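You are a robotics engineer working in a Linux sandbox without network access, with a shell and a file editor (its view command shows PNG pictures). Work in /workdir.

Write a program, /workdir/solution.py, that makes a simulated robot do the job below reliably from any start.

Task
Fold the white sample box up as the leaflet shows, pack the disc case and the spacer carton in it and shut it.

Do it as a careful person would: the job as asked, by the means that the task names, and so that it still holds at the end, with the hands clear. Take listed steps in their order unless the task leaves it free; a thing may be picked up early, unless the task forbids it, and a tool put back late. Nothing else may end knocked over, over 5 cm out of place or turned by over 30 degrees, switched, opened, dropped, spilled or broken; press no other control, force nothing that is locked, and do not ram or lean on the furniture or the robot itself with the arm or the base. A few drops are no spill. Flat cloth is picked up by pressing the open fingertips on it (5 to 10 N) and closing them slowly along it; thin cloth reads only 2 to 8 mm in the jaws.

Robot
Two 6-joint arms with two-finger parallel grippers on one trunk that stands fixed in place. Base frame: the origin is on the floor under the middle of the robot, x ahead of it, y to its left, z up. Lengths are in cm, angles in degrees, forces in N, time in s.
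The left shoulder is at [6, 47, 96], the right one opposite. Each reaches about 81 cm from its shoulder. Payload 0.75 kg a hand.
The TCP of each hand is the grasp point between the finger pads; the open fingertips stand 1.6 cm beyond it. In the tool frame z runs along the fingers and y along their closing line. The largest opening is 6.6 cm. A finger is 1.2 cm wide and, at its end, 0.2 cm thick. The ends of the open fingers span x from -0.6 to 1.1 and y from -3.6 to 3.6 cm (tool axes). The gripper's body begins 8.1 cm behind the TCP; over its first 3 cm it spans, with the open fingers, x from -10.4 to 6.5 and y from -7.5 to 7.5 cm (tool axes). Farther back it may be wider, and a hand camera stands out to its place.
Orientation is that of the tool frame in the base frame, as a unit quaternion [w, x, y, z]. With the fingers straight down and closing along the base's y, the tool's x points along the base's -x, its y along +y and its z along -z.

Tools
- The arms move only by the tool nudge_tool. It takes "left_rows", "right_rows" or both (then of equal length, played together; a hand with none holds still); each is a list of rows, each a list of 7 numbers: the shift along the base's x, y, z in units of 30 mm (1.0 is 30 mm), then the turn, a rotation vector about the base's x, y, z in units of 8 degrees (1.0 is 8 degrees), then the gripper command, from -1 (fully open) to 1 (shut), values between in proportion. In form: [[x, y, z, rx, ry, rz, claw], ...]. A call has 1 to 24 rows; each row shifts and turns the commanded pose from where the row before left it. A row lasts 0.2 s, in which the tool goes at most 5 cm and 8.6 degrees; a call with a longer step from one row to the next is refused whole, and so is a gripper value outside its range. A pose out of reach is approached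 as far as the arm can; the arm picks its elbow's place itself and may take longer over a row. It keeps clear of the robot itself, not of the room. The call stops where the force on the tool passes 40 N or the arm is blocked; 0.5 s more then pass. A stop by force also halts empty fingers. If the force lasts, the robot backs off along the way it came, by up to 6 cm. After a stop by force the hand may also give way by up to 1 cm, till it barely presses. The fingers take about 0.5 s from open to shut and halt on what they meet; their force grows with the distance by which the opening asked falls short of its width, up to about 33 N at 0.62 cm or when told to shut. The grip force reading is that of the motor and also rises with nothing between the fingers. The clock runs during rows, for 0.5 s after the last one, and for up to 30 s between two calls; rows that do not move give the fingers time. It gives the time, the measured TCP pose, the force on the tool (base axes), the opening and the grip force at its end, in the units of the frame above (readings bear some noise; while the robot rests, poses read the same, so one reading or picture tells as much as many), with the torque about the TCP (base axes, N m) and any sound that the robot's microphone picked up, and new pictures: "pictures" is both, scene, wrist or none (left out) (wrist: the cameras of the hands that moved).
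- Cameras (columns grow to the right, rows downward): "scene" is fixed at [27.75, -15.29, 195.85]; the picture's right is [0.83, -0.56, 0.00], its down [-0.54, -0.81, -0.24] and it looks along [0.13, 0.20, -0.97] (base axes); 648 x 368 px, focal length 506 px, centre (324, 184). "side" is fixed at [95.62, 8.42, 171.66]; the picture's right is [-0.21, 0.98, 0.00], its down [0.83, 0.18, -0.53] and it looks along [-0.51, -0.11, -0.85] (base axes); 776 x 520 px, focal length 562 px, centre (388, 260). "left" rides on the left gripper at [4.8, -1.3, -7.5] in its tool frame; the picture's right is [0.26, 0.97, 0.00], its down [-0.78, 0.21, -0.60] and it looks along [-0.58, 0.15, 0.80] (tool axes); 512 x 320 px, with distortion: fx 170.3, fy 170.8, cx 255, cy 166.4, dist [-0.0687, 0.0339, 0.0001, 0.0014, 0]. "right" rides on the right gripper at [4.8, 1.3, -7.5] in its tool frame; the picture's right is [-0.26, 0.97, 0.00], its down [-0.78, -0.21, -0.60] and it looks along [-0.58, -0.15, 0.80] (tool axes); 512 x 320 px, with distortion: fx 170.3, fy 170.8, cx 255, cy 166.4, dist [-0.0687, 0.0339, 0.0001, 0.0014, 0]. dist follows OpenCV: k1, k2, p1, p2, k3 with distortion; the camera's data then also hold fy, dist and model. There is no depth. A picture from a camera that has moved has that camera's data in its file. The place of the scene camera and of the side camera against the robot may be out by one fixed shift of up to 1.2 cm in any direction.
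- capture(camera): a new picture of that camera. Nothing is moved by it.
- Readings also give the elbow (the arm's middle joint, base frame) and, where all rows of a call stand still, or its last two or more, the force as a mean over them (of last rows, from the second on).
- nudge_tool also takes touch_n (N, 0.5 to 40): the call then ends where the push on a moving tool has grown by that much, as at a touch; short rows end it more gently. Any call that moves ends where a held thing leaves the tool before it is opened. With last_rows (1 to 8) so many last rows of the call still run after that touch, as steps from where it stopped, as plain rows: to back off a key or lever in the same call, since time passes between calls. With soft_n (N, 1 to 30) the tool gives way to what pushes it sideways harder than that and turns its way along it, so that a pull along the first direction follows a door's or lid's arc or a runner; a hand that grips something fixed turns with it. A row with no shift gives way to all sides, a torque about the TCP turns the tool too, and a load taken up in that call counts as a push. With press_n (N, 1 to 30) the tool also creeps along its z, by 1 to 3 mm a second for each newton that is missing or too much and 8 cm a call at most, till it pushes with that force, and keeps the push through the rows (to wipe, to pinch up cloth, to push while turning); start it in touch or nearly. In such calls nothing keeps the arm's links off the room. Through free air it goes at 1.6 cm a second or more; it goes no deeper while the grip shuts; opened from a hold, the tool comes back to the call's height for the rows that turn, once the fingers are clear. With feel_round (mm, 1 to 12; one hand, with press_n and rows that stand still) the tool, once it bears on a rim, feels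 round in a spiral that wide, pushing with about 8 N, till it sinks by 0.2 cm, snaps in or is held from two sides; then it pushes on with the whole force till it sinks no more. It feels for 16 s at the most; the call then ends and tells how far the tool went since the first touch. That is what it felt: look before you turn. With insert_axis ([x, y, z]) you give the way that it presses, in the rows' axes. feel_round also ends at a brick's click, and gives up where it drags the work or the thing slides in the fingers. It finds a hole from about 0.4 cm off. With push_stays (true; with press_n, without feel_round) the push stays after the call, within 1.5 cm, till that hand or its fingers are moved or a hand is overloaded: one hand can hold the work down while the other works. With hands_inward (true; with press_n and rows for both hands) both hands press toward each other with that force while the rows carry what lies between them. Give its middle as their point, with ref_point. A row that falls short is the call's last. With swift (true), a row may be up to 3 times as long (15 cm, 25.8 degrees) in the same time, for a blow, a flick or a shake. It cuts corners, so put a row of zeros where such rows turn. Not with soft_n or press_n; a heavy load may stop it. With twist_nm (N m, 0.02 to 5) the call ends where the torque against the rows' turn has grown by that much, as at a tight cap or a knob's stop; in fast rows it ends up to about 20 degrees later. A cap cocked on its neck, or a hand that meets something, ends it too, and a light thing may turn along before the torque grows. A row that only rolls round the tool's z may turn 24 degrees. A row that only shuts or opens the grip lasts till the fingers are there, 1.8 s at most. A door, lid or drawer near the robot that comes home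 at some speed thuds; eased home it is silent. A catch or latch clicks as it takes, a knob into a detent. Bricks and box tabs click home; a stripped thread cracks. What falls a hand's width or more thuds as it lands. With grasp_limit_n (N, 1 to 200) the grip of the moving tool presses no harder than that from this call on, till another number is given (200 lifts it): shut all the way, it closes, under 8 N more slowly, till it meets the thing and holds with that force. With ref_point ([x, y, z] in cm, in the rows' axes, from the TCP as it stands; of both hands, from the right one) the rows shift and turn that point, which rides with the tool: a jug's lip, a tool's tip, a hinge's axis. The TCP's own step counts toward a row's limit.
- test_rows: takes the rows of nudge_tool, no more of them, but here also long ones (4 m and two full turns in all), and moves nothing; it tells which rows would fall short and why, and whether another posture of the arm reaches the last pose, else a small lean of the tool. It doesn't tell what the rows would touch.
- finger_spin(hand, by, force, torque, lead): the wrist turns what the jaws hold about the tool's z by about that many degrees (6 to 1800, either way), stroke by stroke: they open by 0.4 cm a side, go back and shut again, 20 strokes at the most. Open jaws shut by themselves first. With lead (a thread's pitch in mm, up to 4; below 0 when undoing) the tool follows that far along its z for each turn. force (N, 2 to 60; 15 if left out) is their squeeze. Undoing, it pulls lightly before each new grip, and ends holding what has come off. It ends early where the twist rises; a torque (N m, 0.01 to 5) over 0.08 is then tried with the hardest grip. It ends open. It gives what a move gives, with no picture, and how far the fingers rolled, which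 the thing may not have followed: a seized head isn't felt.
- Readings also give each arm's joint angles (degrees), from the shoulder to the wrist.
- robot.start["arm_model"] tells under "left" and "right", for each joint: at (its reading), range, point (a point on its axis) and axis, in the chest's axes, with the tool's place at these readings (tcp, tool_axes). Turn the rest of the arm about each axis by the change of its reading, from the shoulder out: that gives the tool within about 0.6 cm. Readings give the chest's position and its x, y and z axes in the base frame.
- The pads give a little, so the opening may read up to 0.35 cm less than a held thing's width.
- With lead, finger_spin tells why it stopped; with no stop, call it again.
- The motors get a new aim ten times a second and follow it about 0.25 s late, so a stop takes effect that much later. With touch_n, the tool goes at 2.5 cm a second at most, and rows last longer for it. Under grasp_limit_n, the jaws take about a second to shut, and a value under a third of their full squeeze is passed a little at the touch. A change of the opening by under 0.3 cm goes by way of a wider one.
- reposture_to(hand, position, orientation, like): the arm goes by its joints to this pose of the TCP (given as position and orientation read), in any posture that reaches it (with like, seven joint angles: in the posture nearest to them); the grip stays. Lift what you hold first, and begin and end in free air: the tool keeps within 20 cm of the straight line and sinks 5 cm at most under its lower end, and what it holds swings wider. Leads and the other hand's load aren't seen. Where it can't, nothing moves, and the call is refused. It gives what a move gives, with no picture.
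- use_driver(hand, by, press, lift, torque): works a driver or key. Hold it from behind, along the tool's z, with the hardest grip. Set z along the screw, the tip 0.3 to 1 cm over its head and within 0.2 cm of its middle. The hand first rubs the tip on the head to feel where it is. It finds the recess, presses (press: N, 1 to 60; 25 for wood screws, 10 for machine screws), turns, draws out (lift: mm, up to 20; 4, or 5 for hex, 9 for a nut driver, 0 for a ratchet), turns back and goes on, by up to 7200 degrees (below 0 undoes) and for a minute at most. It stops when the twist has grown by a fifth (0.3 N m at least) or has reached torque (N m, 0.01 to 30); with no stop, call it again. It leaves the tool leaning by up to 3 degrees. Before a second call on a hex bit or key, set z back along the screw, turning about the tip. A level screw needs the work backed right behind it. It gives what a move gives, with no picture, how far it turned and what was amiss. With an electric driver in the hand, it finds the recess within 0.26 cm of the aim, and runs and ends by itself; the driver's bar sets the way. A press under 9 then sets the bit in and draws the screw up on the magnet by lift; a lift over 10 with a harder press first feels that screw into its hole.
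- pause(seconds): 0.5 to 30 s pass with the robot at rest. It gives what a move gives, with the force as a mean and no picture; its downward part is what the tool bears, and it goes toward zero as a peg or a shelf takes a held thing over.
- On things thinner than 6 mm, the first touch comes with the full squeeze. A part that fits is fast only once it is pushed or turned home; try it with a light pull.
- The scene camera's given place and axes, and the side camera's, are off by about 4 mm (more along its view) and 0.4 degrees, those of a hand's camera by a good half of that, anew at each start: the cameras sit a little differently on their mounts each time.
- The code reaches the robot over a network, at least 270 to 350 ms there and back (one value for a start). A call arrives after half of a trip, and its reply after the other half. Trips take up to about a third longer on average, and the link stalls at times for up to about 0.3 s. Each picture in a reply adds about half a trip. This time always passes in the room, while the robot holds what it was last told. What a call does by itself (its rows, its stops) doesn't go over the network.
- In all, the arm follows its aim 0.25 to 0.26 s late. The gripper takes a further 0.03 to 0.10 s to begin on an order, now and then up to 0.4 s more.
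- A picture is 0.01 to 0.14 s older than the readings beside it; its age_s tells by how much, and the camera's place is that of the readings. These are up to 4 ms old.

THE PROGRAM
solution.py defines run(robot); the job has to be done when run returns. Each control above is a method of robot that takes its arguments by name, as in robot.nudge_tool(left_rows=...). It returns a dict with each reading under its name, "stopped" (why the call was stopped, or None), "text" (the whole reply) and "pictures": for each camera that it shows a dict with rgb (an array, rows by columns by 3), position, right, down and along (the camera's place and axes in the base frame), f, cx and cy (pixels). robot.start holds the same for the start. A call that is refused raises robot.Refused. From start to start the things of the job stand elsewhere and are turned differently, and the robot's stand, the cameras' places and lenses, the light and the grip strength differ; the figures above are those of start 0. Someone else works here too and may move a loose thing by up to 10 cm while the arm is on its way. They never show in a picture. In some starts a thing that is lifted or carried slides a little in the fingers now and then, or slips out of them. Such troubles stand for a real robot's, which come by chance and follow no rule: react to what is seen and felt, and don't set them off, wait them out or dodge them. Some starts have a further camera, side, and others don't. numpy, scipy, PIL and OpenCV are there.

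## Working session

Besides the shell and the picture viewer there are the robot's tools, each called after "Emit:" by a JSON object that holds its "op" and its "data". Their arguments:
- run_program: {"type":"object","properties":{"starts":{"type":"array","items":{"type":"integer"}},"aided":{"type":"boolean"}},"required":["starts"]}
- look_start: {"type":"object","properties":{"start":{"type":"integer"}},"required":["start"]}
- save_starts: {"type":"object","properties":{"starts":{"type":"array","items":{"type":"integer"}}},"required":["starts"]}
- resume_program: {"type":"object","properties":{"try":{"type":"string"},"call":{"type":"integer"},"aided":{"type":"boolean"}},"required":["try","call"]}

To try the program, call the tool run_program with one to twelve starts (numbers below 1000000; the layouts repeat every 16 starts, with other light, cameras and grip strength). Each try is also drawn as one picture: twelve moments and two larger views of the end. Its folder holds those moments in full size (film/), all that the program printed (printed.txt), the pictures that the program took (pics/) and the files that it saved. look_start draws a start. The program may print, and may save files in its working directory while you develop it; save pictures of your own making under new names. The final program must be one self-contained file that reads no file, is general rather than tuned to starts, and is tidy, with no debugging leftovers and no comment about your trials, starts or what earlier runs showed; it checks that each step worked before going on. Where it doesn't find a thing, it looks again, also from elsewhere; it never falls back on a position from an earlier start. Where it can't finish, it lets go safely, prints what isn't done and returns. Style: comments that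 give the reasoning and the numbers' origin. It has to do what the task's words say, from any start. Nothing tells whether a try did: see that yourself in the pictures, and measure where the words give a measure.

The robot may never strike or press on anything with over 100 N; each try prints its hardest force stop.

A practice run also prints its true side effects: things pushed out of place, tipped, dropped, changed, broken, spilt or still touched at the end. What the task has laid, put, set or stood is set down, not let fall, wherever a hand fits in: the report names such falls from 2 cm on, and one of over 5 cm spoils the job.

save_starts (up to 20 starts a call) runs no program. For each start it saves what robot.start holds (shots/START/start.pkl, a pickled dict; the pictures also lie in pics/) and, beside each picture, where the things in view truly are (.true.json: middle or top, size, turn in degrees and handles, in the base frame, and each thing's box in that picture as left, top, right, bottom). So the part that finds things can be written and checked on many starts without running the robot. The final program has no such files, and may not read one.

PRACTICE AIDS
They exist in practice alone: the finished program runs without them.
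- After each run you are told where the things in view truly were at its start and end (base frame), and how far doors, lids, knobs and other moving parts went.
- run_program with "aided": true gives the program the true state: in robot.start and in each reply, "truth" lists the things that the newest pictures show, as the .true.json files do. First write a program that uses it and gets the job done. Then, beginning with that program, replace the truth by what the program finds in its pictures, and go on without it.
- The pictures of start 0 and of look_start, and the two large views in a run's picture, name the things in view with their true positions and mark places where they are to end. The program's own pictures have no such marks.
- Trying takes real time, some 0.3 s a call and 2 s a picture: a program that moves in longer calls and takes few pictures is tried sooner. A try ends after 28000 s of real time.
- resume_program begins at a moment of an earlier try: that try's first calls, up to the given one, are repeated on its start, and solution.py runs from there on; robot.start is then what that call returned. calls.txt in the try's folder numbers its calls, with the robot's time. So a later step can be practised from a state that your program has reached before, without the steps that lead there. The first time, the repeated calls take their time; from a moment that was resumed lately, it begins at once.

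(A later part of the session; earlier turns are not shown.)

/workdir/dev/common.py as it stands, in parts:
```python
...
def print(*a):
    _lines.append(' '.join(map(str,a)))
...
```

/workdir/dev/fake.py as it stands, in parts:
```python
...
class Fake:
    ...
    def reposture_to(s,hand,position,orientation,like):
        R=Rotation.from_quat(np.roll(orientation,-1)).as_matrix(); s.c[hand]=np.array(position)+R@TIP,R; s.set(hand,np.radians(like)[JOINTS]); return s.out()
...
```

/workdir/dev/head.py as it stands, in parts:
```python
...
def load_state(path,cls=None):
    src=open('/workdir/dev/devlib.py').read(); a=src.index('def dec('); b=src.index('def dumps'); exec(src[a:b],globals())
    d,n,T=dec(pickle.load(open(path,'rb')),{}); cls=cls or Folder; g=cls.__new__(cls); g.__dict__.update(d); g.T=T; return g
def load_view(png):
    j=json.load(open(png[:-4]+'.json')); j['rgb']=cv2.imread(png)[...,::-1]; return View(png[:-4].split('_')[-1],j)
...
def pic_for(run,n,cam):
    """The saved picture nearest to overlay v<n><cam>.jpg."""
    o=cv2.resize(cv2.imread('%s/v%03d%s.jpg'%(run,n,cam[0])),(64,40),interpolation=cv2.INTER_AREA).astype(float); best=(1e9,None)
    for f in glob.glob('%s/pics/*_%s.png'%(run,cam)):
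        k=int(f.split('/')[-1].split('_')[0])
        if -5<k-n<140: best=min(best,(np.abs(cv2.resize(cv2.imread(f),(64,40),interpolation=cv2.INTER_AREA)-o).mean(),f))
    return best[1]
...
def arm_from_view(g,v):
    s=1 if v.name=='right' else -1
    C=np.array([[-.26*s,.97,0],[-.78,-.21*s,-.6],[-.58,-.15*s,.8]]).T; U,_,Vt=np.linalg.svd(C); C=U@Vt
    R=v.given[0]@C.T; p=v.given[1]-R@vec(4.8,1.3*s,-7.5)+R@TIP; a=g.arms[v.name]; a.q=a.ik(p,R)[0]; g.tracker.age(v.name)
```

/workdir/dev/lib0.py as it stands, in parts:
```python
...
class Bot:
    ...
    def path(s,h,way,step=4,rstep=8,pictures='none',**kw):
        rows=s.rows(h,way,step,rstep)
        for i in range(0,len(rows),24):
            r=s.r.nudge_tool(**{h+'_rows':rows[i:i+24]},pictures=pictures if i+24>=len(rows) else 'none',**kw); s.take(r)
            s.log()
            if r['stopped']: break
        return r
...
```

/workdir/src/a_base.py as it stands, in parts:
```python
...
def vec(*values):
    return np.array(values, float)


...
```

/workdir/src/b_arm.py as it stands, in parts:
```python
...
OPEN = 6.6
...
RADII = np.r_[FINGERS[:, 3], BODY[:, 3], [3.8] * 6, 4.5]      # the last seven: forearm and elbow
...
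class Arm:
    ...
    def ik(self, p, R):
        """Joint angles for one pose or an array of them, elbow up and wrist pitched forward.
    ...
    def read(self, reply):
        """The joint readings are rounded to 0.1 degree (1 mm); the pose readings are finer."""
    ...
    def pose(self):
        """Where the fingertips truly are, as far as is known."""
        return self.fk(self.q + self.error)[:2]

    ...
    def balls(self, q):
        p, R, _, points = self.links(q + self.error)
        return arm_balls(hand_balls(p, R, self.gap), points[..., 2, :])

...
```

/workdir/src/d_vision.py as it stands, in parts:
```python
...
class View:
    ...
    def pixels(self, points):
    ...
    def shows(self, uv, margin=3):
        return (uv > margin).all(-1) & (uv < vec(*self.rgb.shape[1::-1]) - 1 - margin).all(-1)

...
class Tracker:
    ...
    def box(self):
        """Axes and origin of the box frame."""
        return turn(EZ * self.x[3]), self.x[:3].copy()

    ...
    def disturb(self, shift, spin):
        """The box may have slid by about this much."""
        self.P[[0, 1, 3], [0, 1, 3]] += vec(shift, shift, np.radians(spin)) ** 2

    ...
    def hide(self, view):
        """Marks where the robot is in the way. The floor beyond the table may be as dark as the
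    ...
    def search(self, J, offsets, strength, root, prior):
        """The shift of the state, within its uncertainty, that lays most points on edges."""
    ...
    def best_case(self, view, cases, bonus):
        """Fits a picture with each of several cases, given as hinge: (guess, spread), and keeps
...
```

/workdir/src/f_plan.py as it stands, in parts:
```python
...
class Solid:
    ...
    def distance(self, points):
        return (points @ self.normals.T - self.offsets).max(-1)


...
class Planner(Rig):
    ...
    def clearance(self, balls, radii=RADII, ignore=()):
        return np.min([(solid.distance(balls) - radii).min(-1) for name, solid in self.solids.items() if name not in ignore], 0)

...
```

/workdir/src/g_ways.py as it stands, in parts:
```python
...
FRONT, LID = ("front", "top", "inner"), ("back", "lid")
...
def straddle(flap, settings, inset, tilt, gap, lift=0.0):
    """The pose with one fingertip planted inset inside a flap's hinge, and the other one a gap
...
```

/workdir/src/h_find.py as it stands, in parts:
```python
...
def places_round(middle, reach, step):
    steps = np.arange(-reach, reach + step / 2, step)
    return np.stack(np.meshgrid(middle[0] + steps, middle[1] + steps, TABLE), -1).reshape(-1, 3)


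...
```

```bash
cd /workdir; dev/step 095_start175 front 'front|top|inner|LFE|RFE' 400 | grep -v "push \|head pan" | cut -c1-150 | head -64; grep -n "heard" runs/095_start175/out.txt | cut -c1-120
```

```text
==== #668 front
#668 chose ('right', (0, 10, 1)) ('left', (([-2. , 4. , 0.45]), ([0.15, 0.27, 0.95]), ([-0.87, 0.5 , 0. ]))) ('left', (([-7. , -8.7 , 5.63]), ([-0.47,
 #676 beside 0.0 gap 6.59 g0 F [-1. 0. -0.] miss [ 0.11 -0. 0.03] RFE=89 front=17 top=25 inner=59 LFE=91 box 40.6 -1.5 0
 #677 lift 70.0 gap 6.59 g0 F [ 1. -4. -1.] miss [ 0.53 -1.34 -0.45] RFE=89 front=51 top=26 inner=59 LFE=91 box 40.6 -1.4 0
 #690 stopped in row 3 (right hand): the held thing left the tool; the commanded pose is now the measured one
 #693 stopped in row 2 (right hand): the held thing left the tool; the commanded pose is now the measured one
 #698 squeezed 0.0 gap 0.81 g24 F [-3. -3. 0.] miss [ 0.02 -0.12 0.35] RFE=90 front=90 top=58 inner=121 LFE=90 box 40.7 -1.4 0
 #716 open 1.4 gap 1.38 g2 F [2. 2. 0.] miss [0.01 0.19 0.39] RFE=90 front=90 top=62 inner=110 LFE=90 box 40.7 -1.3 0
 #717 squeezed 0.0 gap 0.81 g28 F [-4. -3. -0.] miss [-0.03 0.11 0.32] RFE=90 front=90 top=65 inner=115 LFE=90 box 40.5 -1.2 0
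 #718 pressed 27.0 gap 0.00 g22 F [ 1. 0. 29.] miss [-0.2 0.64 -0.5 ] RFE=90 front=90 top=65 inner=115 LFE=90 box 40.6 -1.2 0
 #719 pressed 30.8 gap 0.00 g22 F [ 2. -1. 34.] miss [-0.19 0.65 -0.51] RFE=90 front=90 top=66 inner=114 LFE=90 box 40.6 -1.2 0
 #720 heard: click, click | stopped in row 2 (left hand): the force on the tool passed its limit at 40 N (the readings are from after the stop); the c
 #720 STOP stopped in row 2 (left hand): the force on the tool passed its limit at 40 N (the readings are from after the stop); the commanded pose is 
 #725 seen 90 32 90 0.9 gap 1.00 g0 F [-1. 1. -1.] miss [-0.02 0.11 -0.31] RFE=90 front=90 top=80 inner=100 LFE=90 box 39.5 -2.1 0
 #729 seen 90 36 95 0.9 gap 6.59 g0 F [ 0. 0. -0.] miss [-0.14 -0.12 -0.21] RFE=90 front=90 top=80 inner=100 LFE=90 box 39.5 -2.1 0
==== #733 front
#733 chose ('right', (0, 10, 1)) ('left', (([-2. , 4. , 0.45]), ([0.15, 0.27, 0.95]), ([-0.87, 0.5 , 0. ]))) ('left', (([-7. , -8.7 , 5.58]), ([-0.47,
 #750 beside 0.0 gap 6.59 g0 F [1. 0. 1.] miss [0.26 0.04 0.23] RFE=90 front=90 top=80 inner=100 LFE=90 box 39.5 -2.1 0
 #751 lift 70.0 gap 6.59 g0 F [ 1. 1. -1.] miss [0.26 0.05 0.23] RFE=90 front=90 top=80 inner=100 LFE=90 box 39.5 -2.1 0
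 #767 squeezed 0.0 gap 0.84 g21 F [2. 1. 0.] miss [ 0.07 -0.01 0.24] RFE=90 front=90 top=78 inner=102 LFE=90 box 39.5 -2.0 0
 #770 travel lack 0.2 left 0.7s
 #778 open 1.4 gap 1.35 g0 F [ 2. 2. -0.] miss [0.03 0.04 0.25] RFE=90 front=90 top=78 inner=101 LFE=90 box 39.5 -2.0 0
 #779 squeezed 0.0 gap 0.84 g28 F [-1. -2. 2.] miss [-0. 0.03 0.24] RFE=90 front=90 top=79 inner=102 LFE=90 box 39.5 -2.0 0
 #780 pressed 27.0 gap 0.00 g22 F [ 3. 1. 34.] miss [0.13 0.02 0.03] RFE=90 front=90 top=79 inner=101 LFE=90 box 39.5 -2.0 0
 #781 open 1.4 gap 1.38 g0 F [ 1. 0. -0.] miss [-0.03 0.1 0.25] RFE=90 front=90 top=90 inner=90 LFE=90 box 39.5 -2.0 0
 #783 open 1.4 gap 1.38 g0 F [ 1. 2. -1.] miss [0.01 0.1 0.23] RFE=90 front=90 top=91 inner=90 LFE=90 box 39.5 -2.0 0
 #784 squeezed 0.0 gap 0.84 g28 F [2. 1. 3.] miss [0.08 0.09 0.2 ] RFE=90 front=90 top=91 inner=90 LFE=90 box 39.4 -2.0 0
 #785 pressed 27.0 gap 0.00 g22 F [ 4. -2. 34.] miss [ 0.11 0.08 -0.11] RFE=90 front=90 top=92 inner=89 LFE=90 box 39.4 -2.0 0
 #786 open 1.4 gap 1.35 g0 F [ 3. 1. -1.] miss [0.06 0.12 0.15] RFE=90 front=90 top=94 inner=86 LFE=90 box 39.4 -2.0 0
 #788 open 1.4 gap 1.35 g0 F [ 4. 3. -0.] miss [0.05 0.04 0.05] RFE=90 front=90 top=94 inner=86 LFE=90 box 39.4 -2.0 0
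 #789 squeezed 0.0 gap 0.84 g28 F [-1. -1. 0.] miss [0.04 0.05 0.05] RFE=90 front=90 top=94 inner=86 LFE=90 box 39.4 -2.0 0
 #790 pressed 27.0 gap 0.00 g22 F [ 3. 2. 31.] miss [ 0.06 0.1 -0.15] RFE=90 front=90 top=94 inner=86 LFE=90 box 39.4 -2.0 0
 #791 pressed 29.3 gap 0.00 g22 F [ 2. 3. 31.] miss [ 0.07 0.11 -0.14] RFE=90 front=90 top=94 inner=86 LFE=90 box 39.4 -2.0 0
 #792 pressed 31.7 gap 0.00 g22 F [ 5. -3. 35.] miss [ 0.08 0.15 -0.14] RFE=90 front=90 top=94 inner=86 LFE=90 box 39.4 -2.0 0
 #793 open 1.4 gap 1.40 g0 F [ 1. 1. -1.] miss [0.05 0.1 0.02] RFE=90 front=90 top=95 inner=86 LFE=90 box 39.4 -2.0 0
 #795 pressed 31.7 gap 0.00 g22 F [ 4. -3. 35.] miss [ 0.07 0.13 -0.14] RFE=90 front=90 top=95 inner=86 LFE=90 box 39.4 -2.0 0
 #798 STOP the front wall's tabs have not clicked home 1.0 gap 0.00 g22 F [-1. 3. -1.] miss [ 0.17 -0.07 0.19] RFE=90 front=90 top=93 inner=86 LFE=90 
 #801 seen 90 30 88 0.9 gap 1.00 g0 F [-1. 2. -3.] miss [-0.08 -0.01 -0.29] RFE=90 front=90 top=93 inner=86 LFE=90 box 39.4 -2.0 0
 #804 seen 89 36 94 0.9 gap 6.56 g0 F [-1. 1. -1.] miss [-0.15 0.05 -0.1 ] RFE=90 front=90 top=93 inner=86 LFE=90 box 39.4 -2.0 0
==== #808 front
#808 chose ('right', (0, 10, 1)) ('left', (([-2. , 4. , 0.45]), ([0.15, 0.27, 0.95]), ([-0.87, 0.5 , 0. ]))) ('left', (([-7. , -8.7 , 5.58]), ([-0.47,
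 #826 beside 0.0 gap 6.59 g0 F [ 4. 2. -1.] miss [ 0.08 -0.02 0.04] RFE=90 front=90 top=93 inner=86 LFE=90 box 39.3 -2.0 0
 #827 lift 70.0 gap 6.59 g0 F [ 3. 1. -1.] miss [ 0.07 -0.03 0.03] RFE=90 front=90 top=93 inner=86 LFE=90 box 39.3 -2.0 0
 #843 squeezed 0.0 gap 0.84 g21 F [1. 1. 0.] miss [ 0.13 0.03 -0.01] RFE=90 front=90 top=92 inner=89 LFE=90 box 39.4 -1.9 0
 #861 open 1.4 gap 1.35 g0 F [ 0. 0. -0.] miss [-0.03 0.06 0.15] RFE=90 front=90 top=92 inner=89 LFE=90 box 39.3 -1.9 0
 #862 squeezed 0.0 gap 0.84 g28 F [3. 3. 3.] miss [-0.03 0.07 0.14] RFE=90 front=90 top=92 inner=89 LFE=90 box 39.3 -1.9 0
 #863 pressed 27.0 gap 0.00 g22 F [ 3. 2. 28.] miss [-0. 0.38 -0.22] RFE=90 front=90 top=92 inner=88 LFE=90 box 39.3 -1.9 0
 #864 pressed 31.6 gap 0.00 g22 F [ 4. 3. 35.] miss [-0. 0.4 -0.21] RFE=90 front=90 top=92 inner=88 LFE=90 box 39.3 -1.9 0
 #865 open 1.4 gap 1.38 g0 F [ 3. 2. -0.] miss [-0.01 0.07 0.07] RFE=90 front=90 top=94 inner=86 LFE=90 box 39.3 -1.9 0
 #867 open 1.4 gap 1.38 g0 F [ 3. 2. -0.] miss [-0.05 0.03 0.02] RFE=90 front=90 top=94 inner=86 LFE=90 box 39.3 -1.9 1
 #868 squeezed 0.0 gap 0.84 g28 F [-0. -0. -2.] miss [-0.06 0.02 0.04] RFE=90 front=90 top=94 inner=86 LFE=90 box 39.3 -1.9 0
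 #869 pressed 27.0 gap 0.00 g22 F [ 2. 4. 34.] miss [-0.04 0.24 -0.25] RFE=90 front=90 top=95 inner=86 LFE=90 box 39.3 -1.9 1
 #870 open 1.4 gap 1.35 g0 F [-0. -1. -0.] miss [-0.16 0.05 0.07] RFE=90 front=90 top=95 inner=86 LFE=90 box 39.2 -1.9 1
 #872 open 1.4 gap 1.35 g0 F [-2. -1. 0.] miss [-0.13 0.08 0.12] RFE=90 front=90 top=95 inner=85 LFE=90 box 39.2 -1.9 1
 #873 squeezed 0.0 gap 0.84 g28 F [-2. -3. -2.] miss [-0.11 0.05 0.11] RFE=90 front=90 top=95 inner=86 LFE=90 box 39.2 -1.9 0
 #874 pressed 27.0 gap 0.00 g22 F [ 3. -5. 32.] miss [-0.04 0.24 -0.25] RFE=90 front=90 top=95 inner=86 LFE=90 box 39.2 -1.9 0
 #875 pressed 28.2 gap 0.00 g22 F [ 4. -5. 34.] miss [-0.05 0.25 -0.25] RFE=90 front=90 top=95 inner=86 LFE=90 box 39.2 -1.9 0
 #876 open 1.4 gap 1.38 g0 F [-3. -1. -1.] miss [-0.13 0.07 0.14] RFE=90 front=90 top=95 inner=86 LFE=90 box 39.2 -1.9 0
 #878 pressed 28.2 gap 0.00 g22 F [ 3. -5. 32.] miss [-0.06 0.29 -0.25] RFE=90 front=90 top=95 inner=86 LFE=90 box 39.2 -1.8 0
 #879 pressed 30.0 gap 0.00 g22 F [ 5. -3. 33.] miss [-0.05 0.3 -0.25] RFE=90 front=90 top=95 inner=86 LFE=90 box 39.2 -1.8 0
 #882 STOP the front wall's tabs have not clicked home 2.0 gap 0.00 g22 F [-0. -1. 0.] miss [ 0.04 -0.04 0.46] RFE=90 front=90 top=93 inner=86 LFE=90 
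 #885 seen 84 30 88 0.9 gap 1.00 g0 F [-0. -6. -0.] miss [-0.05 0.16 -0.51] RFE=90 front=90 top=93 inner=86 LFE=90 box 39.1 -1.8 0
 #888 seen 90 36 95 0.9 gap 6.59 g0 F [ 2. -1. 1.] miss [ 0.13 0.19 -0.05] RFE=90 front=90 top=93 inner=86 LFE=90 box 39.1 -1.8 0
==== #892 front
394:   #720 heard: click, click | stopped in row 2 (left hand): the force on the tool passed its limit at 40 N (the read
```

```bash
cd /workdir; cat > /tmp/fr.py <<'EOF'
import re,sys,glob
for d in sorted(glob.glob('runs/%s_*'%sys.argv[1])):
    on=False; out=[]
    for l in open(d+'/out.txt'):
        if l.startswith('===='):
            on=l.rstrip().endswith(' front')
            if on: out.append('\n  |')
        if not on: continue
        top=re.search(r'top=(-?\d+)',l); top=top and top[1]
        if 'chose' in l:
            m=re.findall(r'\[\s*(-?[\d.]+)\s*,\s*-8.7',l); out.append(re.search(r"\('(\w)\w+', \(0, (-?\d+)",l).expand(r'\1\2') +' x%s'%m)
        elif ' pressed ' in l:
            F=re.search(r'F \[(.*?)\]',l)[1].split(); mi=re.search(r'miss \[(.*?)\]',l)[1].split(); out.append('P%s(%s)'%(F[2].rstrip('.'),mi[2]))
        elif 'heard' in l: out.append('CLICK'*l.count('click'))
        elif 'STOP' in l: out.append('STOP:'+l.split('STOP')[1][:48].replace('stopped in row','').replace('the force on the','force'))
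        elif ' open ' in l: out.append('o'+top)
        elif 'squeezed' in l: out.append('s%s'%re.search(r'gap (\S+)',l)[1])
        elif ' seen ' in l: out.append('seen '+' '.join(l.split('seen')[1].split()[:3])+'/'+top)
    if d[-3:]!='175': print(d[-3:],' '.join(out)[:900])
EOF
python3 /tmp/fr.py 095; ls runs/095_start179/v6[67]*
```

```text
165 
  | r20 x['-7.'] s1.44 o60 s0.81 P28(0.03) P33(0.02) o69 o69 s0.85 P24(-0.02) STOP:  3 (left hand): force  seen 0 55 124/34 seen 53 30 87/34 
  | r10 x['-7.'] s0.85 o65 s0.81 P30(-0.24) P35(-0.27) CLICKCLICK o87 P33(-0.59)
runs/095_start179/v670r.jpg
runs/095_start179/v676l.jpg
runs/095_start179/v678l.jpgTraceback (most recent call last):
  File "/tmp/fr.py", line 18, in <module>
    elif ' seen ' in l: out.append('seen '+' '.join(l.split('seen')[1].split()[:3])+'/'+top)
                                   ~~~~~~~~~~~~~~~~~~~~~~~~~~~~~~~~~~~~~~~~~~~~~~~~~~~~^~~~
TypeError: can only concatenate str (not "NoneType") to str
```

```bash
cd /workdir; sed -i "s/top=top and top\[1\]/top=top[1] if top else '?'/" /tmp/fr.py; cp /tmp/fr.py dev/fr.py; python3 /tmp/fr.py 095 | tail -n +4; ls runs/095_start179/pics | sort -V | awk -F_ '$1>=655 && $1<=740' | grep png | tr '\n' ' '
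```

```text
166 
  | seen 88.1+-0.5 true 89.2;/? r-20 x['7.'] s4.15 o? s3.52 P33(-1.15) o44 o50 s0.82 P29(-1.28) P34(-1.32) o52 o50 s0.83 P27(-1.7) P32(-1.81) P35(-1.85) o51 P34(-1.93) STOP: the front wall's tabs have not clicked home 0.0 seen 52 30 88/30 seen 52 30 87/30 
  | seen 86.5+-0.3 true 87.4;/? r20 x['-7.'] s0.81 o61 s0.86 P30(0.12) CLICKCLICK P31(0.07) P38(0.07) o88 P34(-0.06)
167 
  | seen 89.3+-0.5 true 89.1;/? r-20 x['7.'] s0.98 o64 s0.83 P38(0.19) CLICKCLICK o92 P32(-0.14) P38(-0.14) STOP:  2 (left hand): force  seen 88 90 90/94 seen 89 36 95/94 
  | r-20 x['7.'] s0.85 o91 s0.84 P31(-0.18) P38(-0.21) o94 o94 s0.84 P37(-0.25) o95 o95 s0.84 P35(-0.25) o95 P33(-0.27) STOP: the front wall's tabs have not clicked home 1.0 seen 90 90 90/93 seen 89 36 95/93 
  | r-20 x['7.'] s0.85 o91 s0.84 P36(-0.17) o94 o94 s0.84 P38(-0.23) o95 o95 s0.84 P38(-0.23) o95 P35(-0.24) STOP: the front wall's tabs have not clicked home 2.0 seen 90 90 90/93 seen 90 36 95/93 
  | r-20 x['7.'] s0.85 o91 s0.84 P35(-0.13) o94 o94 s0.84 P31(-0.15) STOP:  3 (left hand): force  seen 90 30 88/93 seen 91 90 90/93 
  |
168 
  | r20 x['-7.'] s0.90 o58 s0.81 P26(0.3) P33(0.29) o69 o69 s0.82 P28(0.2) P33(0.2) CLICKCLICK o86 P31(0.01) P34(0.01)
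169 
  | r20 x['-7.'] s0.83 o65 s0.85 P26(0.11) P29(0.1) P35(0.09) CLICKCLICK o89 P35(-0.13)
170 
  | r-20 x['7.'] s0.99 o59 s0.81 P33(-0.12) CLICKCLICK o89 P30(-0.43) P34(-0.43)
176 
  | seen 87.8+-0.6 true 88.2;/? r-20 x['7.'] s1.34 o58 s0.80 P32(0.16) P34(0.15) CLICKCLICK o91 P31(-0.21) P34(-0.21)
177 
  | seen 88.0+-0.6 true 88.8;/? r-20 x['7.'] s1.19 o60 s0.81 P33(0.17) CLICKCLICK o86 P31(-0.11) P36(-0.14)
178 
  | r20 x['-5.5'] s1.28 o59 s0.81 P31(0.29) P34(0.29) o69 o69 s0.81 P29(0.22) P35(0.21) CLICKCLICK o87 P32(-0.07) P34(-0.07)
179 
  | r20 x['-5.5'] s0.97 o60 s0.82 P29(-0.2) P35(-0.21) CLICKCLICK o76 P26(-2.32) P34(-2.37)
180 
656_right.png 657_scene.png 662_right.png 663_scene.png 669_left.png 677_right.png 707_left.png 722_right.png 723_scene.png 728_left.png 730_left.png 
```

View /workdir/runs/095_start179/v670r.jpg

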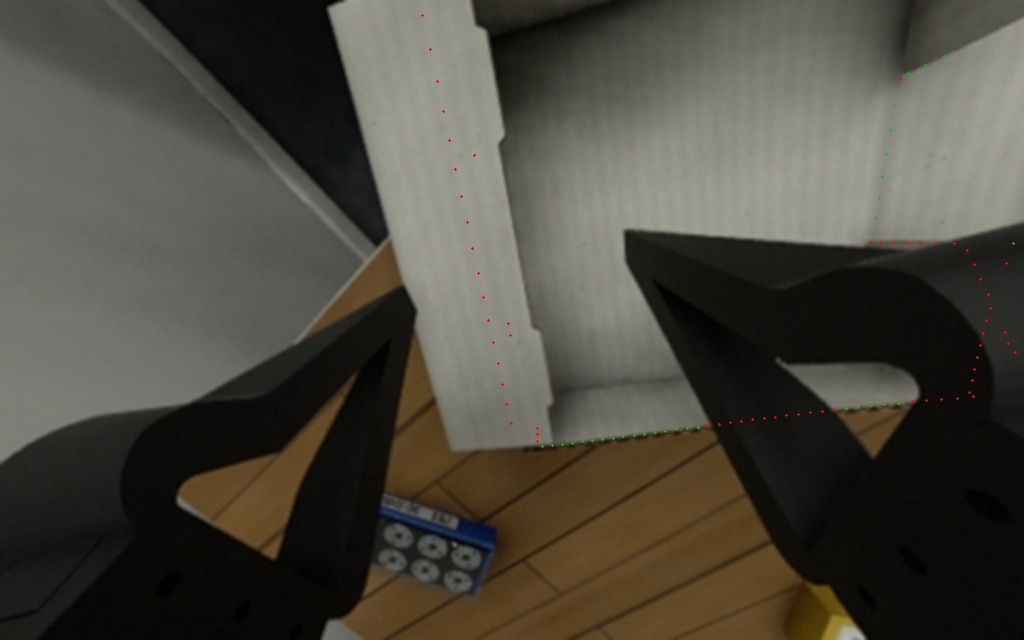

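```bash
cd /workdir; cat > /tmp/t2.py <<'EOF'
exec(open('/workdir/dev/head.py').read())
for s in (179,178,175,165,169,168):
    run='runs/095_start%d'%s
    g=load_state(run+'/state_front.pkl',Job); B,c=g.tracker.box()
    print(s,c,np.degrees(g.tracker.x[3]),[round(float(-g.table.distance(c+B@vec(x,-8.7,0))),1) for x in (-7,-5.5,5.5,7)])
run='runs/095_start179'
g=load_state(run+'/state_front.pkl',Job)
print(np.c_[g.table.normals[:,:2],g.table.offsets])
ims=[]
for f in ('657_scene','722_right'):
    v=load_view(run+'/pics/%s.png'%f)
    if 'right' in f: arm_from_view(g,v)
    g.tracker.hide(v); P=places_round((45,-5),30,.25); P=P[np.abs(g.table.distance(P))<.1]; im=v.rgb[...,::-1].astype('u1').copy(); uv=v.pixels(P)
    im=cv2.resize(im,None,fx=2,fy=2)
    for u in uv[v.shows(uv)]: cv2.circle(im,(int(2*u[0]+1),int(2*u[1]+1)),1,(0,0,255),-1)
    ims.append(im[:640,:1024] if 'right' in f else im[96:736,300:1000])
cv2.imwrite('/tmp/m.png',np.hstack(ims))
EOF
python3 /tmp/t2.py
```

```text
179 [40.57 -1.88 73.96] 15.804152332154269 [-1.3, 0.1, 9.8, 11.1]
178 [41.84 -1.73 73.92] 10.486530129978004 [-1.1, 0.2, 9.2, 10.5]
175 [38.95 -2.07 74.09] 7.107109600472884 [1.1, 2.3, 10.9, 12.1]
165 [39.95 -2.71 74.08] 11.647678932776525 [45.9, 44.4, 33.6, 32.1]
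169 [40.42  3.38 73.94] -16.23872579565079 [2.5, 3.9, 14.5, 16.0]
168 [38.87 -1.31 74.09] -2.472235616892016 [2.5, 4.0, 15.0, 16.5]
[[  1.     0.   110.  ]
 [  0.72   0.69  87.86]
 [  0.53   0.85  73.72]
 [  0.09   1.    50.96]
 [ -0.04   1.    47.19]
 [ -0.94  -0.35 -28.22]
 [ -0.72  -0.69 -18.87]
 [  0.    -1.    35.5 ]
 [  0.7   -0.71  69.44]]
```

View /tmp/m.png

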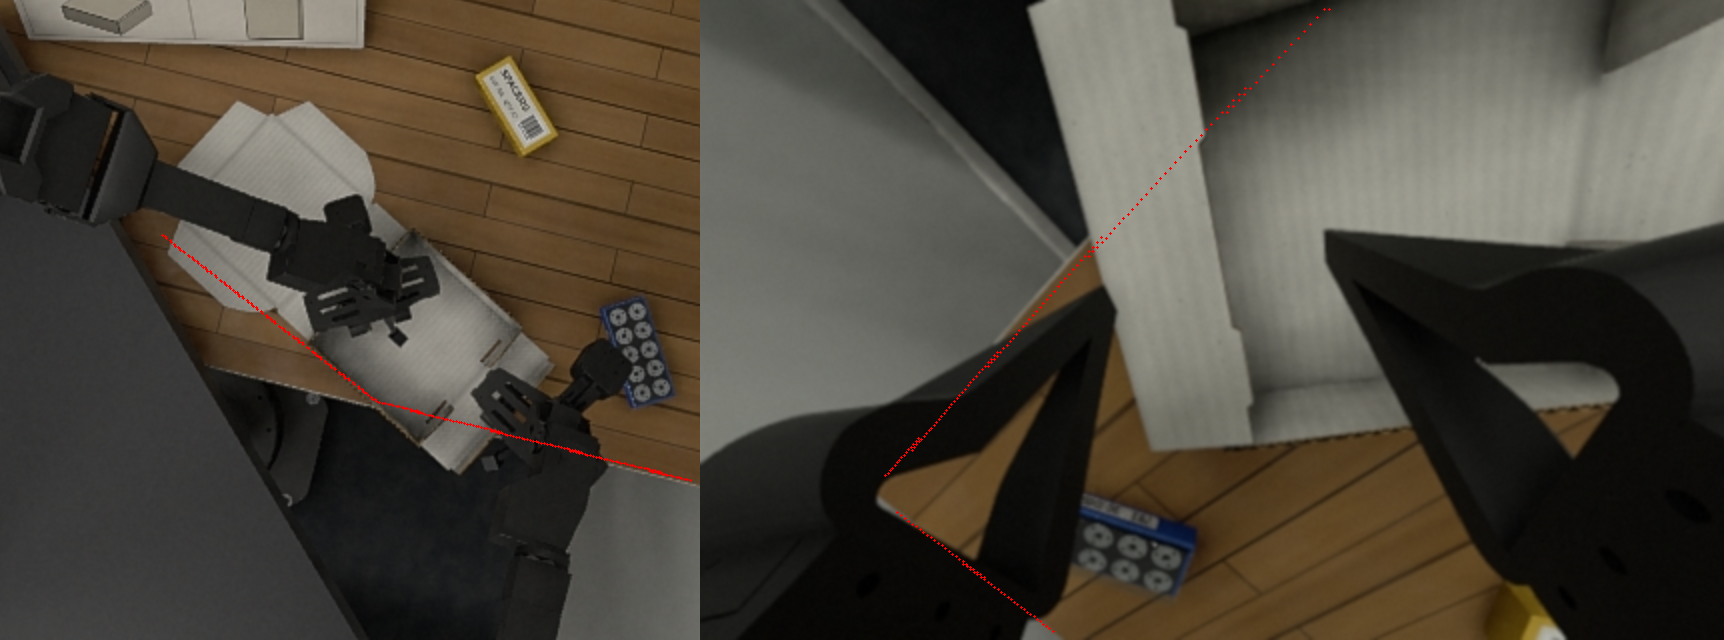

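```bash
cd /workdir; grep -n "def best_case" -A26 src/d_vision.py; cat > /tmp/t3.py <<'EOF'
exec(open('/workdir/dev/head.py').read())
import os
for run in sorted(glob.glob('runs/095_*')+glob.glob('runs/086_*')):
    L=open(run+'/out.txt').read().split('\n'); on=False; last=None
    for l in L:
        if l.startswith('===='): on=l.endswith(' front')
        m=re.search(r'look#(\d+) ([lr]) ',l)
        if on and m: last=m
    if not last or not os.path.exists(run+'/state_back.pkl') and not os.path.exists(run+'/state_tuck.pkl'): continue
    nxt=[re.search(r'==== #\d+ (.*)',l)[1] for l in L if l.startswith('====')]; i=max(k for k,n in enumerate(nxt) if n=='front')
    if i+1>=len(nxt): continue
    g=load_state(run+'/state_%s.pkl'%nxt[i+1].replace(' ','_'),Job)
    cam={'l':'left','r':'right'}[last[2]]; f=pic_for(run,int(last[1]),cam); v=load_view(f); arm_from_view(g,v); g.arms[cam].gap=OPEN; g.tracker.hide(v)
    x,P=g.tracker.x.copy(),g.tracker.P.copy(); out=[]
    for st in [(52,30,88),(88,30,88),(90,90,90)]:
        g.tracker.x,g.tracker.P=x.copy(),P.copy(); g.tracker.disturb(.5,1.5)
        g.tracker.best_case(v,[{h:(a,4) for h,a in zip(FRONT,st)}],lambda:0); out.append('%4.0f/%.2f/%3d'%(g.tracker.merit,g.tracker.share,g.tracker.count))
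    print(run[5:],nxt[i+1],*out,flush=True)
EOF
OMP_NUM_THREADS=1 python3 /tmp/t3.py
```

```text
343:    def best_case(self, view, cases, bonus):
344-        """Fits a picture with each of several cases, given as hinge: (guess, spread), and keeps
345-        the one that explains most, with what bonus adds for it. Returns that case."""
346-        before, fits = (self.x, self.P), []
347-        for case in cases:
348-            self.x, self.P = (a.copy() for a in before)
349-            for hinge, guess in case.items():
350-                self.expect(hinge, *guess)
351-            self.update(view)
352-            fits.append((self.merit + bonus(), self.x, self.P, self.share, self.count, self.last, case))
353-        _, self.x, self.P, self.share, self.count, self.last, case = max(fits, key=lambda fit: fit[0])
354-        self.publish()
355-        self.aim(view)
356-        return case
357-
358-    def scan(self, view, guesses):
359-        """Fits a picture with guesses for some hinges. A fit only finds edges near where they are
360-        expected, and a flap may have slipped from the finger, so each hinge's other angles are
361-        searched for rivals."""
362-        def likely():
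363-            return -2.5 * sum(np.log(1 + ((self.angles()[hinge] - guess) / spread) ** 2) for hinge, (guess, spread) in guesses.items())
364-
365-        before = self.x, self.P
366-        case = self.best_case(view, [guesses], likely)
367-        for hinge in guesses:
368-            now, angles = self.angles()[hinge], np.arange(-60 if hinge in EARS else 0, 125, 3)
369-            scores = np.array([self.support(view, hinge, angle) for angle in angles])
086_start153 tuck    6/0.57/ 59   19/0.74/ 65   19/0.90/ 47
086_start154 tuck    6/0.58/ 47   10/0.66/ 42   20/0.98/ 41
086_start155 tuck    2/0.55/ 58    8/0.63/ 55   10/0.73/ 46
086_start156 left wing    6/0.59/ 58   10/0.65/ 57   18/0.92/ 47
086_start157 left wing   -6/0.47/ 42   13/0.71/ 51   14/0.82/ 40
086_start158 tuck   -4/0.48/ 48    8/0.62/ 52   14/0.78/ 45
086_start159 tuck   12/0.66/ 61    6/0.62/ 46   16/0.91/ 42
086_start160 tuck    4/0.53/ 46   12/0.64/ 50   12/0.71/ 36
086_start161 tuck   -0/0.48/ 48   19/0.75/ 55   17/0.77/ 47
086_start162 tuck    8/0.60/ 49   14/0.73/ 46   19/0.97/ 39
086_start163 tuck    2/0.53/ 42    8/0.64/ 38   18/0.97/ 38
086_start164 tuck   12/0.66/ 61   17/0.73/ 61   20/0.96/ 46
095_start165 tuck   -2/0.51/ 47   10/0.65/ 53   14/0.84/ 42
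095_start166 tuck    5/0.57/ 55   16/0.75/ 56   18/0.96/ 45
095_start167 tuck -inf/0.00/ 36 -inf/0.00/ 47 -inf/0.00/ 38
095_start168 left wing   16/0.66/ 68   14/0.66/ 61   22/0.91/ 50
095_start169 tuck   -0/0.51/ 51   11/0.67/ 53   16/0.83/ 45
095_start170 tuck   10/0.63/ 58   20/0.80/ 57   23/1.00/ 49
095_start176 tuck   10/0.64/ 66   14/0.71/ 60   24/0.95/ 60
095_start177 tuck    7/0.60/ 59   14/0.68/ 57   25/0.98/ 54
095_start178 tuck   14/0.68/ 67   13/0.70/ 57   15/0.86/ 43
095_start179 tuck   38/0.94/ 90   -2/0.53/ 49   -1/0.55/ 34
```

```bash
cd /workdir; dev/att 095_start176 tuck | cut -c1-170 | head -24; dev/step 095_start176 tuck 'tuck' 60 | grep -v "head pan" | cut -c1-140 | head -32
```

```text
095_start176 tuck: l4.0,0,1 >0 | l4.0,0,1 >0 | l2.0,0,1 >0 | l6.0,0,1 >0 | l4.0,0,1 >0 | l2.0,0,1 >0 | l6.0,8,-1 >0 | l4.0,0,1 >0 | l2.0,0,1 >0 | l6.0,8,-1 >0 | l4.0,0,1 
==== #681 tuck
#682 chose ('left', (4.0, 0, 1))
 #715 planted 0.60 24.0 gap 6.08 g0 F [ 1. -1. 0.] miss [-0.68 0.15 0.18] box 38.6 9.0 0
 #715 level 0.53 -3.0 gap 6.08 g0 F [ 1. -1. 0.] miss [-0.68 0.15 0.18] box 38.6 9.0 0
 #716 level 0.47 -2.8 gap 6.08 g0 F [ 1. -0. -1.] miss [-0.72 0.24 0.17] box 38.6 9.0 0
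 #717 level 0.50 -2.5 gap 6.08 g0 F [-1. 0. 0.] miss [-0.83 0.25 0.14] box 38.6 9.0 0
 #718 level 0.54 -2.2 gap 6.08 g0 F [ 1. -0. -0.] miss [-0.88 0.28 0.12] box 38.6 9.0 0
 #719 level 0.55 -2.0 gap 6.08 g0 F [ 1. -1. -1.] miss [-0.83 0.24 0.13] box 38.6 9.0 0
 #720 level 0.46 -1.8 gap 6.08 g0 F [ 1. -0. 0.] miss [-0.9 0.3 0.14] box 38.6 9.0 0
 #721 level 0.44 -1.5 gap 6.08 g0 F [-1. 0. -1.] miss [-0.88 0.29 0.13] box 38.6 9.0 0
 #722 level 0.58 -1.2 gap 6.08 g0 F [ 1. -0. 1.] miss [-0.86 0.29 0.15] box 38.6 9.0 0
 #723 level 0.46 -1.0 gap 6.08 g0 F [-1. 1. 1.] miss [-0.79 0.29 0.17] box 38.6 9.0 0
 #724 level 0.45 -0.8 gap 6.08 g0 F [-2. 1. -0.] miss [-0.77 0.27 0.16] box 38.6 9.0 0
 #725 level 0.55 -0.5 gap 6.08 g0 F [ 1. 0. -1.] miss [-0.82 0.26 0.17] box 38.6 9.0 0
 #726 level 0.46 -0.2 gap 6.08 g0 F [-1. 1. 0.] miss [-0.84 0.3 0.16] box 38.6 9.0 0
 #727 level 0.47 0.0 gap 6.08 g0 F [-2. 1. 0.] miss [-0.78 0.26 0.17] box 38.6 9.0 0
 #728 level 0.44 0.2 gap 6.08 g0 F [-2. 1. 0.] miss [-0.75 0.25 0.17] box 38.6 9.0 0Traceback (most recent call last):
  File "<string>", line 6, in <module>
    l=re.sub(r'np\.\w+\(([^)]*)\)|array',lambda m:m[1] or '',l); print(re.sub(' +',' ',l)[:210])
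                                                                 ~~~~~^^^^^^^^^^^^^^^^^^^^^^^^^^
BrokenPipeError: [Errno 32] Broken pipe
```

```bash
cd /workdir; awk '/^==== #681/{p=1} p' runs/095_start176/out.txt | grep -v "head pan" | head -24 | cut -c1-330; sed -n '684,700p;713,716p' runs/095_start176/calls.txt | cut -c1-200
```

```text
==== #681 tuck
#682 chose ('left', (np.float64(4.0), 0, 1))
   look#689 l 1.08 64 moved [-0.03 -0.22 -0.02]
   look#694 l 1.07 61 moved [ 0.   -0.03  0.  ]
   look#699 l 1.10 65 moved [-0.01  0.01 -0.  ]
   look#704 l 1.12 65 moved [ 0.02 -0.01  0.  ]
   look#709 l 1.05 62 moved [-0.01 -0.01 -0.  ]
   look#713 l 1.05 62 moved [-0.02 -0.01 -0.  ]
   #715 planted 0.60 24.0 gap 6.08 g0 F [ 1. -1.  0.] miss [-0.68  0.15  0.18] RBE=89 RS=91 RFE=90 LBE=88 front=90 LS=91 top=92 inner=87 LFE=90 box 38.6 9.0 0
   #715 level 0.53 -3.0 gap 6.08 g0 F [ 1. -1.  0.] miss [-0.68  0.15  0.18] RBE=89 RS=91 RFE=90 LBE=88 front=90 LS=91 top=92 inner=87 LFE=90 box 38.6 9.0 0
   #716 level 0.47 -2.8 gap 6.08 g0 F [ 1. -0. -1.] miss [-0.72  0.24  0.17] RBE=89 RS=91 RFE=90 LBE=88 front=90 LS=91 top=92 inner=87 LFE=90 box 38.6 9.0 0
   #717 level 0.50 -2.5 gap 6.08 g0 F [-1.  0.  0.] miss [-0.83  0.25  0.14] RBE=89 RS=91 RFE=90 LBE=88 front=90 LS=91 top=92 inner=87 LFE=90 box 38.6 9.0 0
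   #718 level 0.54 -2.2 gap 6.08 g0 F [ 1. -0. -0.] miss [-0.88  0.28  0.12] RBE=89 RS=91 RFE=90 LBE=88 front=90 LS=91 top=92 inner=87 LFE=90 box 38.6 9.0 0
   #719 level 0.55 -2.0 gap 6.08 g0 F [ 1. -1. -1.] miss [-0.83  0.24  0.13] RBE=89 RS=91 RFE=90 LBE=88 front=90 LS=91 top=92 inner=87 LFE=90 box 38.6 9.0 0
   #720 level 0.46 -1.8 gap 6.08 g0 F [ 1. -0.  0.] miss [-0.9   0.3   0.14] RBE=89 RS=91 RFE=90 LBE=88 front=90 LS=91 top=92 inner=87 LFE=90 box 38.6 9.0 0
   #721 level 0.44 -1.5 gap 6.08 g0 F [-1.  0. -1.] miss [-0.88  0.29  0.13] RBE=89 RS=91 RFE=90 LBE=88 front=90 LS=91 top=92 inner=87 LFE=90 box 38.6 9.0 0
   #722 level 0.58 -1.2 gap 6.08 g0 F [ 1. -0.  1.] miss [-0.86  0.29  0.15] RBE=89 RS=91 RFE=90 LBE=88 front=90 LS=91 top=92 inner=87 LFE=90 box 38.6 9.0 0
   #723 level 0.46 -1.0 gap 6.08 g0 F [-1.  1.  1.] miss [-0.79  0.29  0.17] RBE=89 RS=91 RFE=90 LBE=88 front=90 LS=91 top=92 inner=87 LFE=90 box 38.6 9.0 0
   #724 level 0.45 -0.8 gap 6.08 g0 F [-2.  1. -0.] miss [-0.77  0.27  0.16] RBE=89 RS=91 RFE=90 LBE=88 front=90 LS=91 top=92 inner=87 LFE=90 box 38.6 9.0 0
   #725 level 0.55 -0.5 gap 6.08 g0 F [ 1.  0. -1.] miss [-0.82  0.26  0.17] RBE=89 RS=91 RFE=90 LBE=88 front=90 LS=91 top=92 inner=87 LFE=90 box 38.6 9.0 0
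   #726 level 0.46 -0.2 gap 6.08 g0 F [-1.  1.  0.] miss [-0.84  0.3   0.16] RBE=89 RS=91 RFE=90 LBE=88 front=90 LS=91 top=92 inner=87 LFE=90 box 38.6 9.0 0
   #727 level 0.47 0.0 gap 6.08 g0 F [-2.  1.  0.] miss [-0.78  0.26  0.17] RBE=89 RS=91 RFE=90 LBE=88 front=90 LS=91 top=92 inner=87 LFE=90 box 38.6 9.0 0
   #728 level 0.44 0.2 gap 6.08 g0 F [-2.  1.  0.] miss [-0.75  0.25  0.17] RBE=89 RS=91 RFE=90 LBE=88 front=90 LS=91 top=92 inner=87 LFE=90 box 38.6 9.0 0
   #730 shut 5.5 gap 4.18 g0 F [-0.  0. -2.] miss [-0.98  0.28  0.04] RBE=89 RS=91 RFE=90 LBE=88 front=90 LS=91 top=92 inner=87 LFE=90 box 38.6 9.0 0
684 1521.7 s nudge_tool
685 1523.2 s nudge_tool
686 1524.7 s nudge_tool
687 1526.4 s nudge_tool
688 1527.9 s nudge_tool
689 1528.3 s capture
690 1530.1 s nudge_tool
691 1531.6 s nudge_tool
692 1533.0 s nudge_tool
693 1534.5 s nudge_tool
694 1534.9 s capture
695 1536.9 s nudge_tool
696 1538.4 s nudge_tool
697 1540.0 s nudge_tool
698 1541.5 s nudge_tool
699 1541.9 s capture
700 1543.6 s nudge_tool
713 1560.3 s capture
714 1562.5 s nudge_tool
715 1564.3 s nudge_tool
716 1566.0 s nudge_tool
```

```bash
cd /workdir; cat src/b_arm.py | sed -n 1,176p | grep -n "def \|STIFF\|RADII\|FINGERS\|BODY" | head -40; cat > /tmp/t4.py <<'EOF'
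exec(open('/workdir/dev/head.py').read())
run='runs/095_start176'
g=load_state(run+'/state_tuck.pkl',Job); a=g.arms['left']; B,c=g.tracker.box()
print(np.degrees(a.limits).T)
for along in (2,4,6):
  p,R,_=straddle('tuck',(along,0,1),1.2,-3,6.08); q,el,reach=a.ik(c+B@p,B@R); print(along,c+B@p,np.degrees(q-a.error),el,reach,g.clearance(a.balls(q-a.error)), [ (n,np.argmin(s.distance(a.balls(q-a.error))-RADII),round(float((s.distance(a.balls(q-a.error))-RADII).min()),1)) for n,s in g.solids.items() if n in('platform','beam')])
f=pic_for(run,713,'left'); print(f); v=load_view(f); arm_from_view(g,v); print(np.degrees(a.q),a.pose()[0])
for n in (689,713):
    print(pic_for(run,n,'left'))
EOF
python3 /tmp/t4.py; ls runs/095_start176/film
```

```text
8:STIFFNESS = vec(8600, 26500, 22700, 2000, 10000, 1000)
12:BODY = np.array([(0, 4.9, -12, 2.8), (0, -4.9, -12, 2.8), (0, 0, -12.5, 3.2), (-8.3, 0, -12.9, 3.2),
14:FINGERS = np.array([(0, s * 0.6 * r, z, r) for s in (1, -1) for z, r in ((-0.7, 0.6), (-3, 1.2), (-6.5, 1.9))])
15:RADII = np.r_[FINGERS[:, 3], BODY[:, 3], [3.8] * 6, 4.5]      # the last seven: forearm and elbow
16:IS_BODY = slice(len(FINGERS), len(FINGERS) + len(BODY))
20:def hand_balls(p, R, gap):
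22:    apart = np.r_[np.sign(FINGERS[:, 1]), np.zeros(len(BODY))][:, None] * EY / 2
23:    local = np.vstack([FINGERS, BODY])[:, :3] + apart * np.asarray(gap)[..., None, None]
27:def arm_balls(hand, elbow):
39:    def __init__(self, name, start):
59:    def stay(self):
65:    def links(self, q):
78:    def fk(self, q):
82:    def ik(self, p, R):
93:        def heading(pitch):
103:    def read(self, reply):
116:    def grips(self):
119:    def pose(self):
123:    def target(self):
126:    def balls(self, q):
130:    def slack(self, q):
142:    def sides(heading):
145:    def aim_for(self, q, load):
147:        push = self.fk(q)[2].T @ np.r_[load, self.twist] / STIFFNESS
150:    def learn(self):
155:    def lead_to(self, q, opening, load):
161:    def lead_to_rest(self):
169:def rows_between(before, aim):
[[-175. -104.    2. -175. -105. -175.]
 [ 175.   70.  178.  175.  126.  175.]]
2 [27.65 40.37 74.15] [ 15.3   12.88 148.04   4.1   18.28  33.96] [ 17.92  43.99 124.  ] 38.34176982425139 1.0877112918640615 [('platform', np.int64(11), 1.1), ('beam', np.int64(11), 5.1)]
4 [29.49 41.14 74.15] [ 12.42  14.38 144.7    3.6   20.23  31.64] [ 18.77  44.45 123.67] 36.710973451064255 2.334016228705857 [('platform', np.int64(11), 2.9), ('beam', np.int64(11), 6.9)]
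6 [31.34 41.91 74.15] [  9.92  15.98 141.21   3.13  22.22  29.65] [ 19.63  44.89 123.29] 35.027668745698136 0.7522028459068357 [('platform', np.int64(11), 4.8), ('beam', np.int64(11), 8.8)]
runs/095_start176/pics/768_left.png
[ 12.61  10.8  144.69   4.32  23.66  31.74] [29.48 40.79 75.66]
runs/095_start176/pics/744_left.png
runs/095_start176/pics/768_left.png
00_0s.png
01_140s.png
02_461s.png
03_718s.png
04_1019s.png
05_1264s.png
06_1588s.png
07_2168s.png
08_2666s.png
09_3111s.png
10_3167s.png
11_3346s.png
```

```bash
cd /workdir; sed -n 1,35p src/b_arm.py; cat > solution.py <<'EOF'
import numpy as np
from scipy.spatial.transform import Rotation
def run(robot):
    def quat(yaw,pitch=0):
        R=Rotation.from_euler('z',yaw,degrees=True)*Rotation.from_euler('y',180+pitch,degrees=True); x,y,z,w=R.as_quat(); return [w,x,y,z]
    for yaw in (-23,23):
        r=robot.reposture_to(hand='left',position=[36,41,84],orientation=quat(yaw))
        print(yaw,r['left_position'],r['left_joint angles'])
        for x in (32,29.5,27):
            r=robot.test_rows(left_rows=[[(x-36)/3,0,0,0,0,0,-1]]+[[0,0,-1/3,0,0,0,-1]]*10)
            print(x,r['text'][:330].replace('\n',' | '))
EOF
```

```text
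# ---------------------------------------------------------------- the arms

JOINTS = [0, 1, 3, 4, 5, 6]     # the third of the seven readings belongs to no joint
TIP = vec(0.37, 0, 1.6)         # midway between the fingertips, from the TCP; x as the pictures show it
OPEN = 6.6
# Joint stiffness in N cm per radian, measured as motor torque over (aim - reading).
STIFFNESS = vec(8600, 26500, 22700, 2000, 10000, 1000)


# The gripper as balls: centre (tool axes, from the point between the fingertips) and radius.
BODY = np.array([(0, 4.9, -12, 2.8), (0, -4.9, -12, 2.8), (0, 0, -12.5, 3.2), (-8.3, 0, -12.9, 3.2),
                 (-4, 0, -14, 3), (4.4, 0, -9.8, 2.3), (0, 0, -17, 3.5), (0, 0, -22, 4)])
FINGERS = np.array([(0, s * 0.6 * r, z, r) for s in (1, -1) for z, r in ((-0.7, 0.6), (-3, 1.2), (-6.5, 1.9))])
RADII = np.r_[FINGERS[:, 3], BODY[:, 3], [3.8] * 6, 4.5]      # the last seven: forearm and elbow
IS_BODY = slice(len(FINGERS), len(FINGERS) + len(BODY))
DOWN = frame(-EZ, EY)


def hand_balls(p, R, gap):
    """Centres of the balls of fingers and gripper, for one pose or an array of them."""
    apart = np.r_[np.sign(FINGERS[:, 1]), np.zeros(len(BODY))][:, None] * EY / 2
    local = np.vstack([FINGERS, BODY])[:, :3] + apart * np.asarray(gap)[..., None, None]
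    return p[..., None, :] + local @ np.swapaxes(R, -1, -2)


def arm_balls(hand, elbow):
    wrist = hand[..., -1:, :]
    return np.concatenate([hand, wrist + (elbow[..., None, :] - wrist) * np.arange(1, 8)[:, None] / 7], -2)


class Arm:
    """Kinematics of one arm, and the aim that its motors were last given.

    A pose is that of the point midway between the fingertips. With all readings at zero the arm
```

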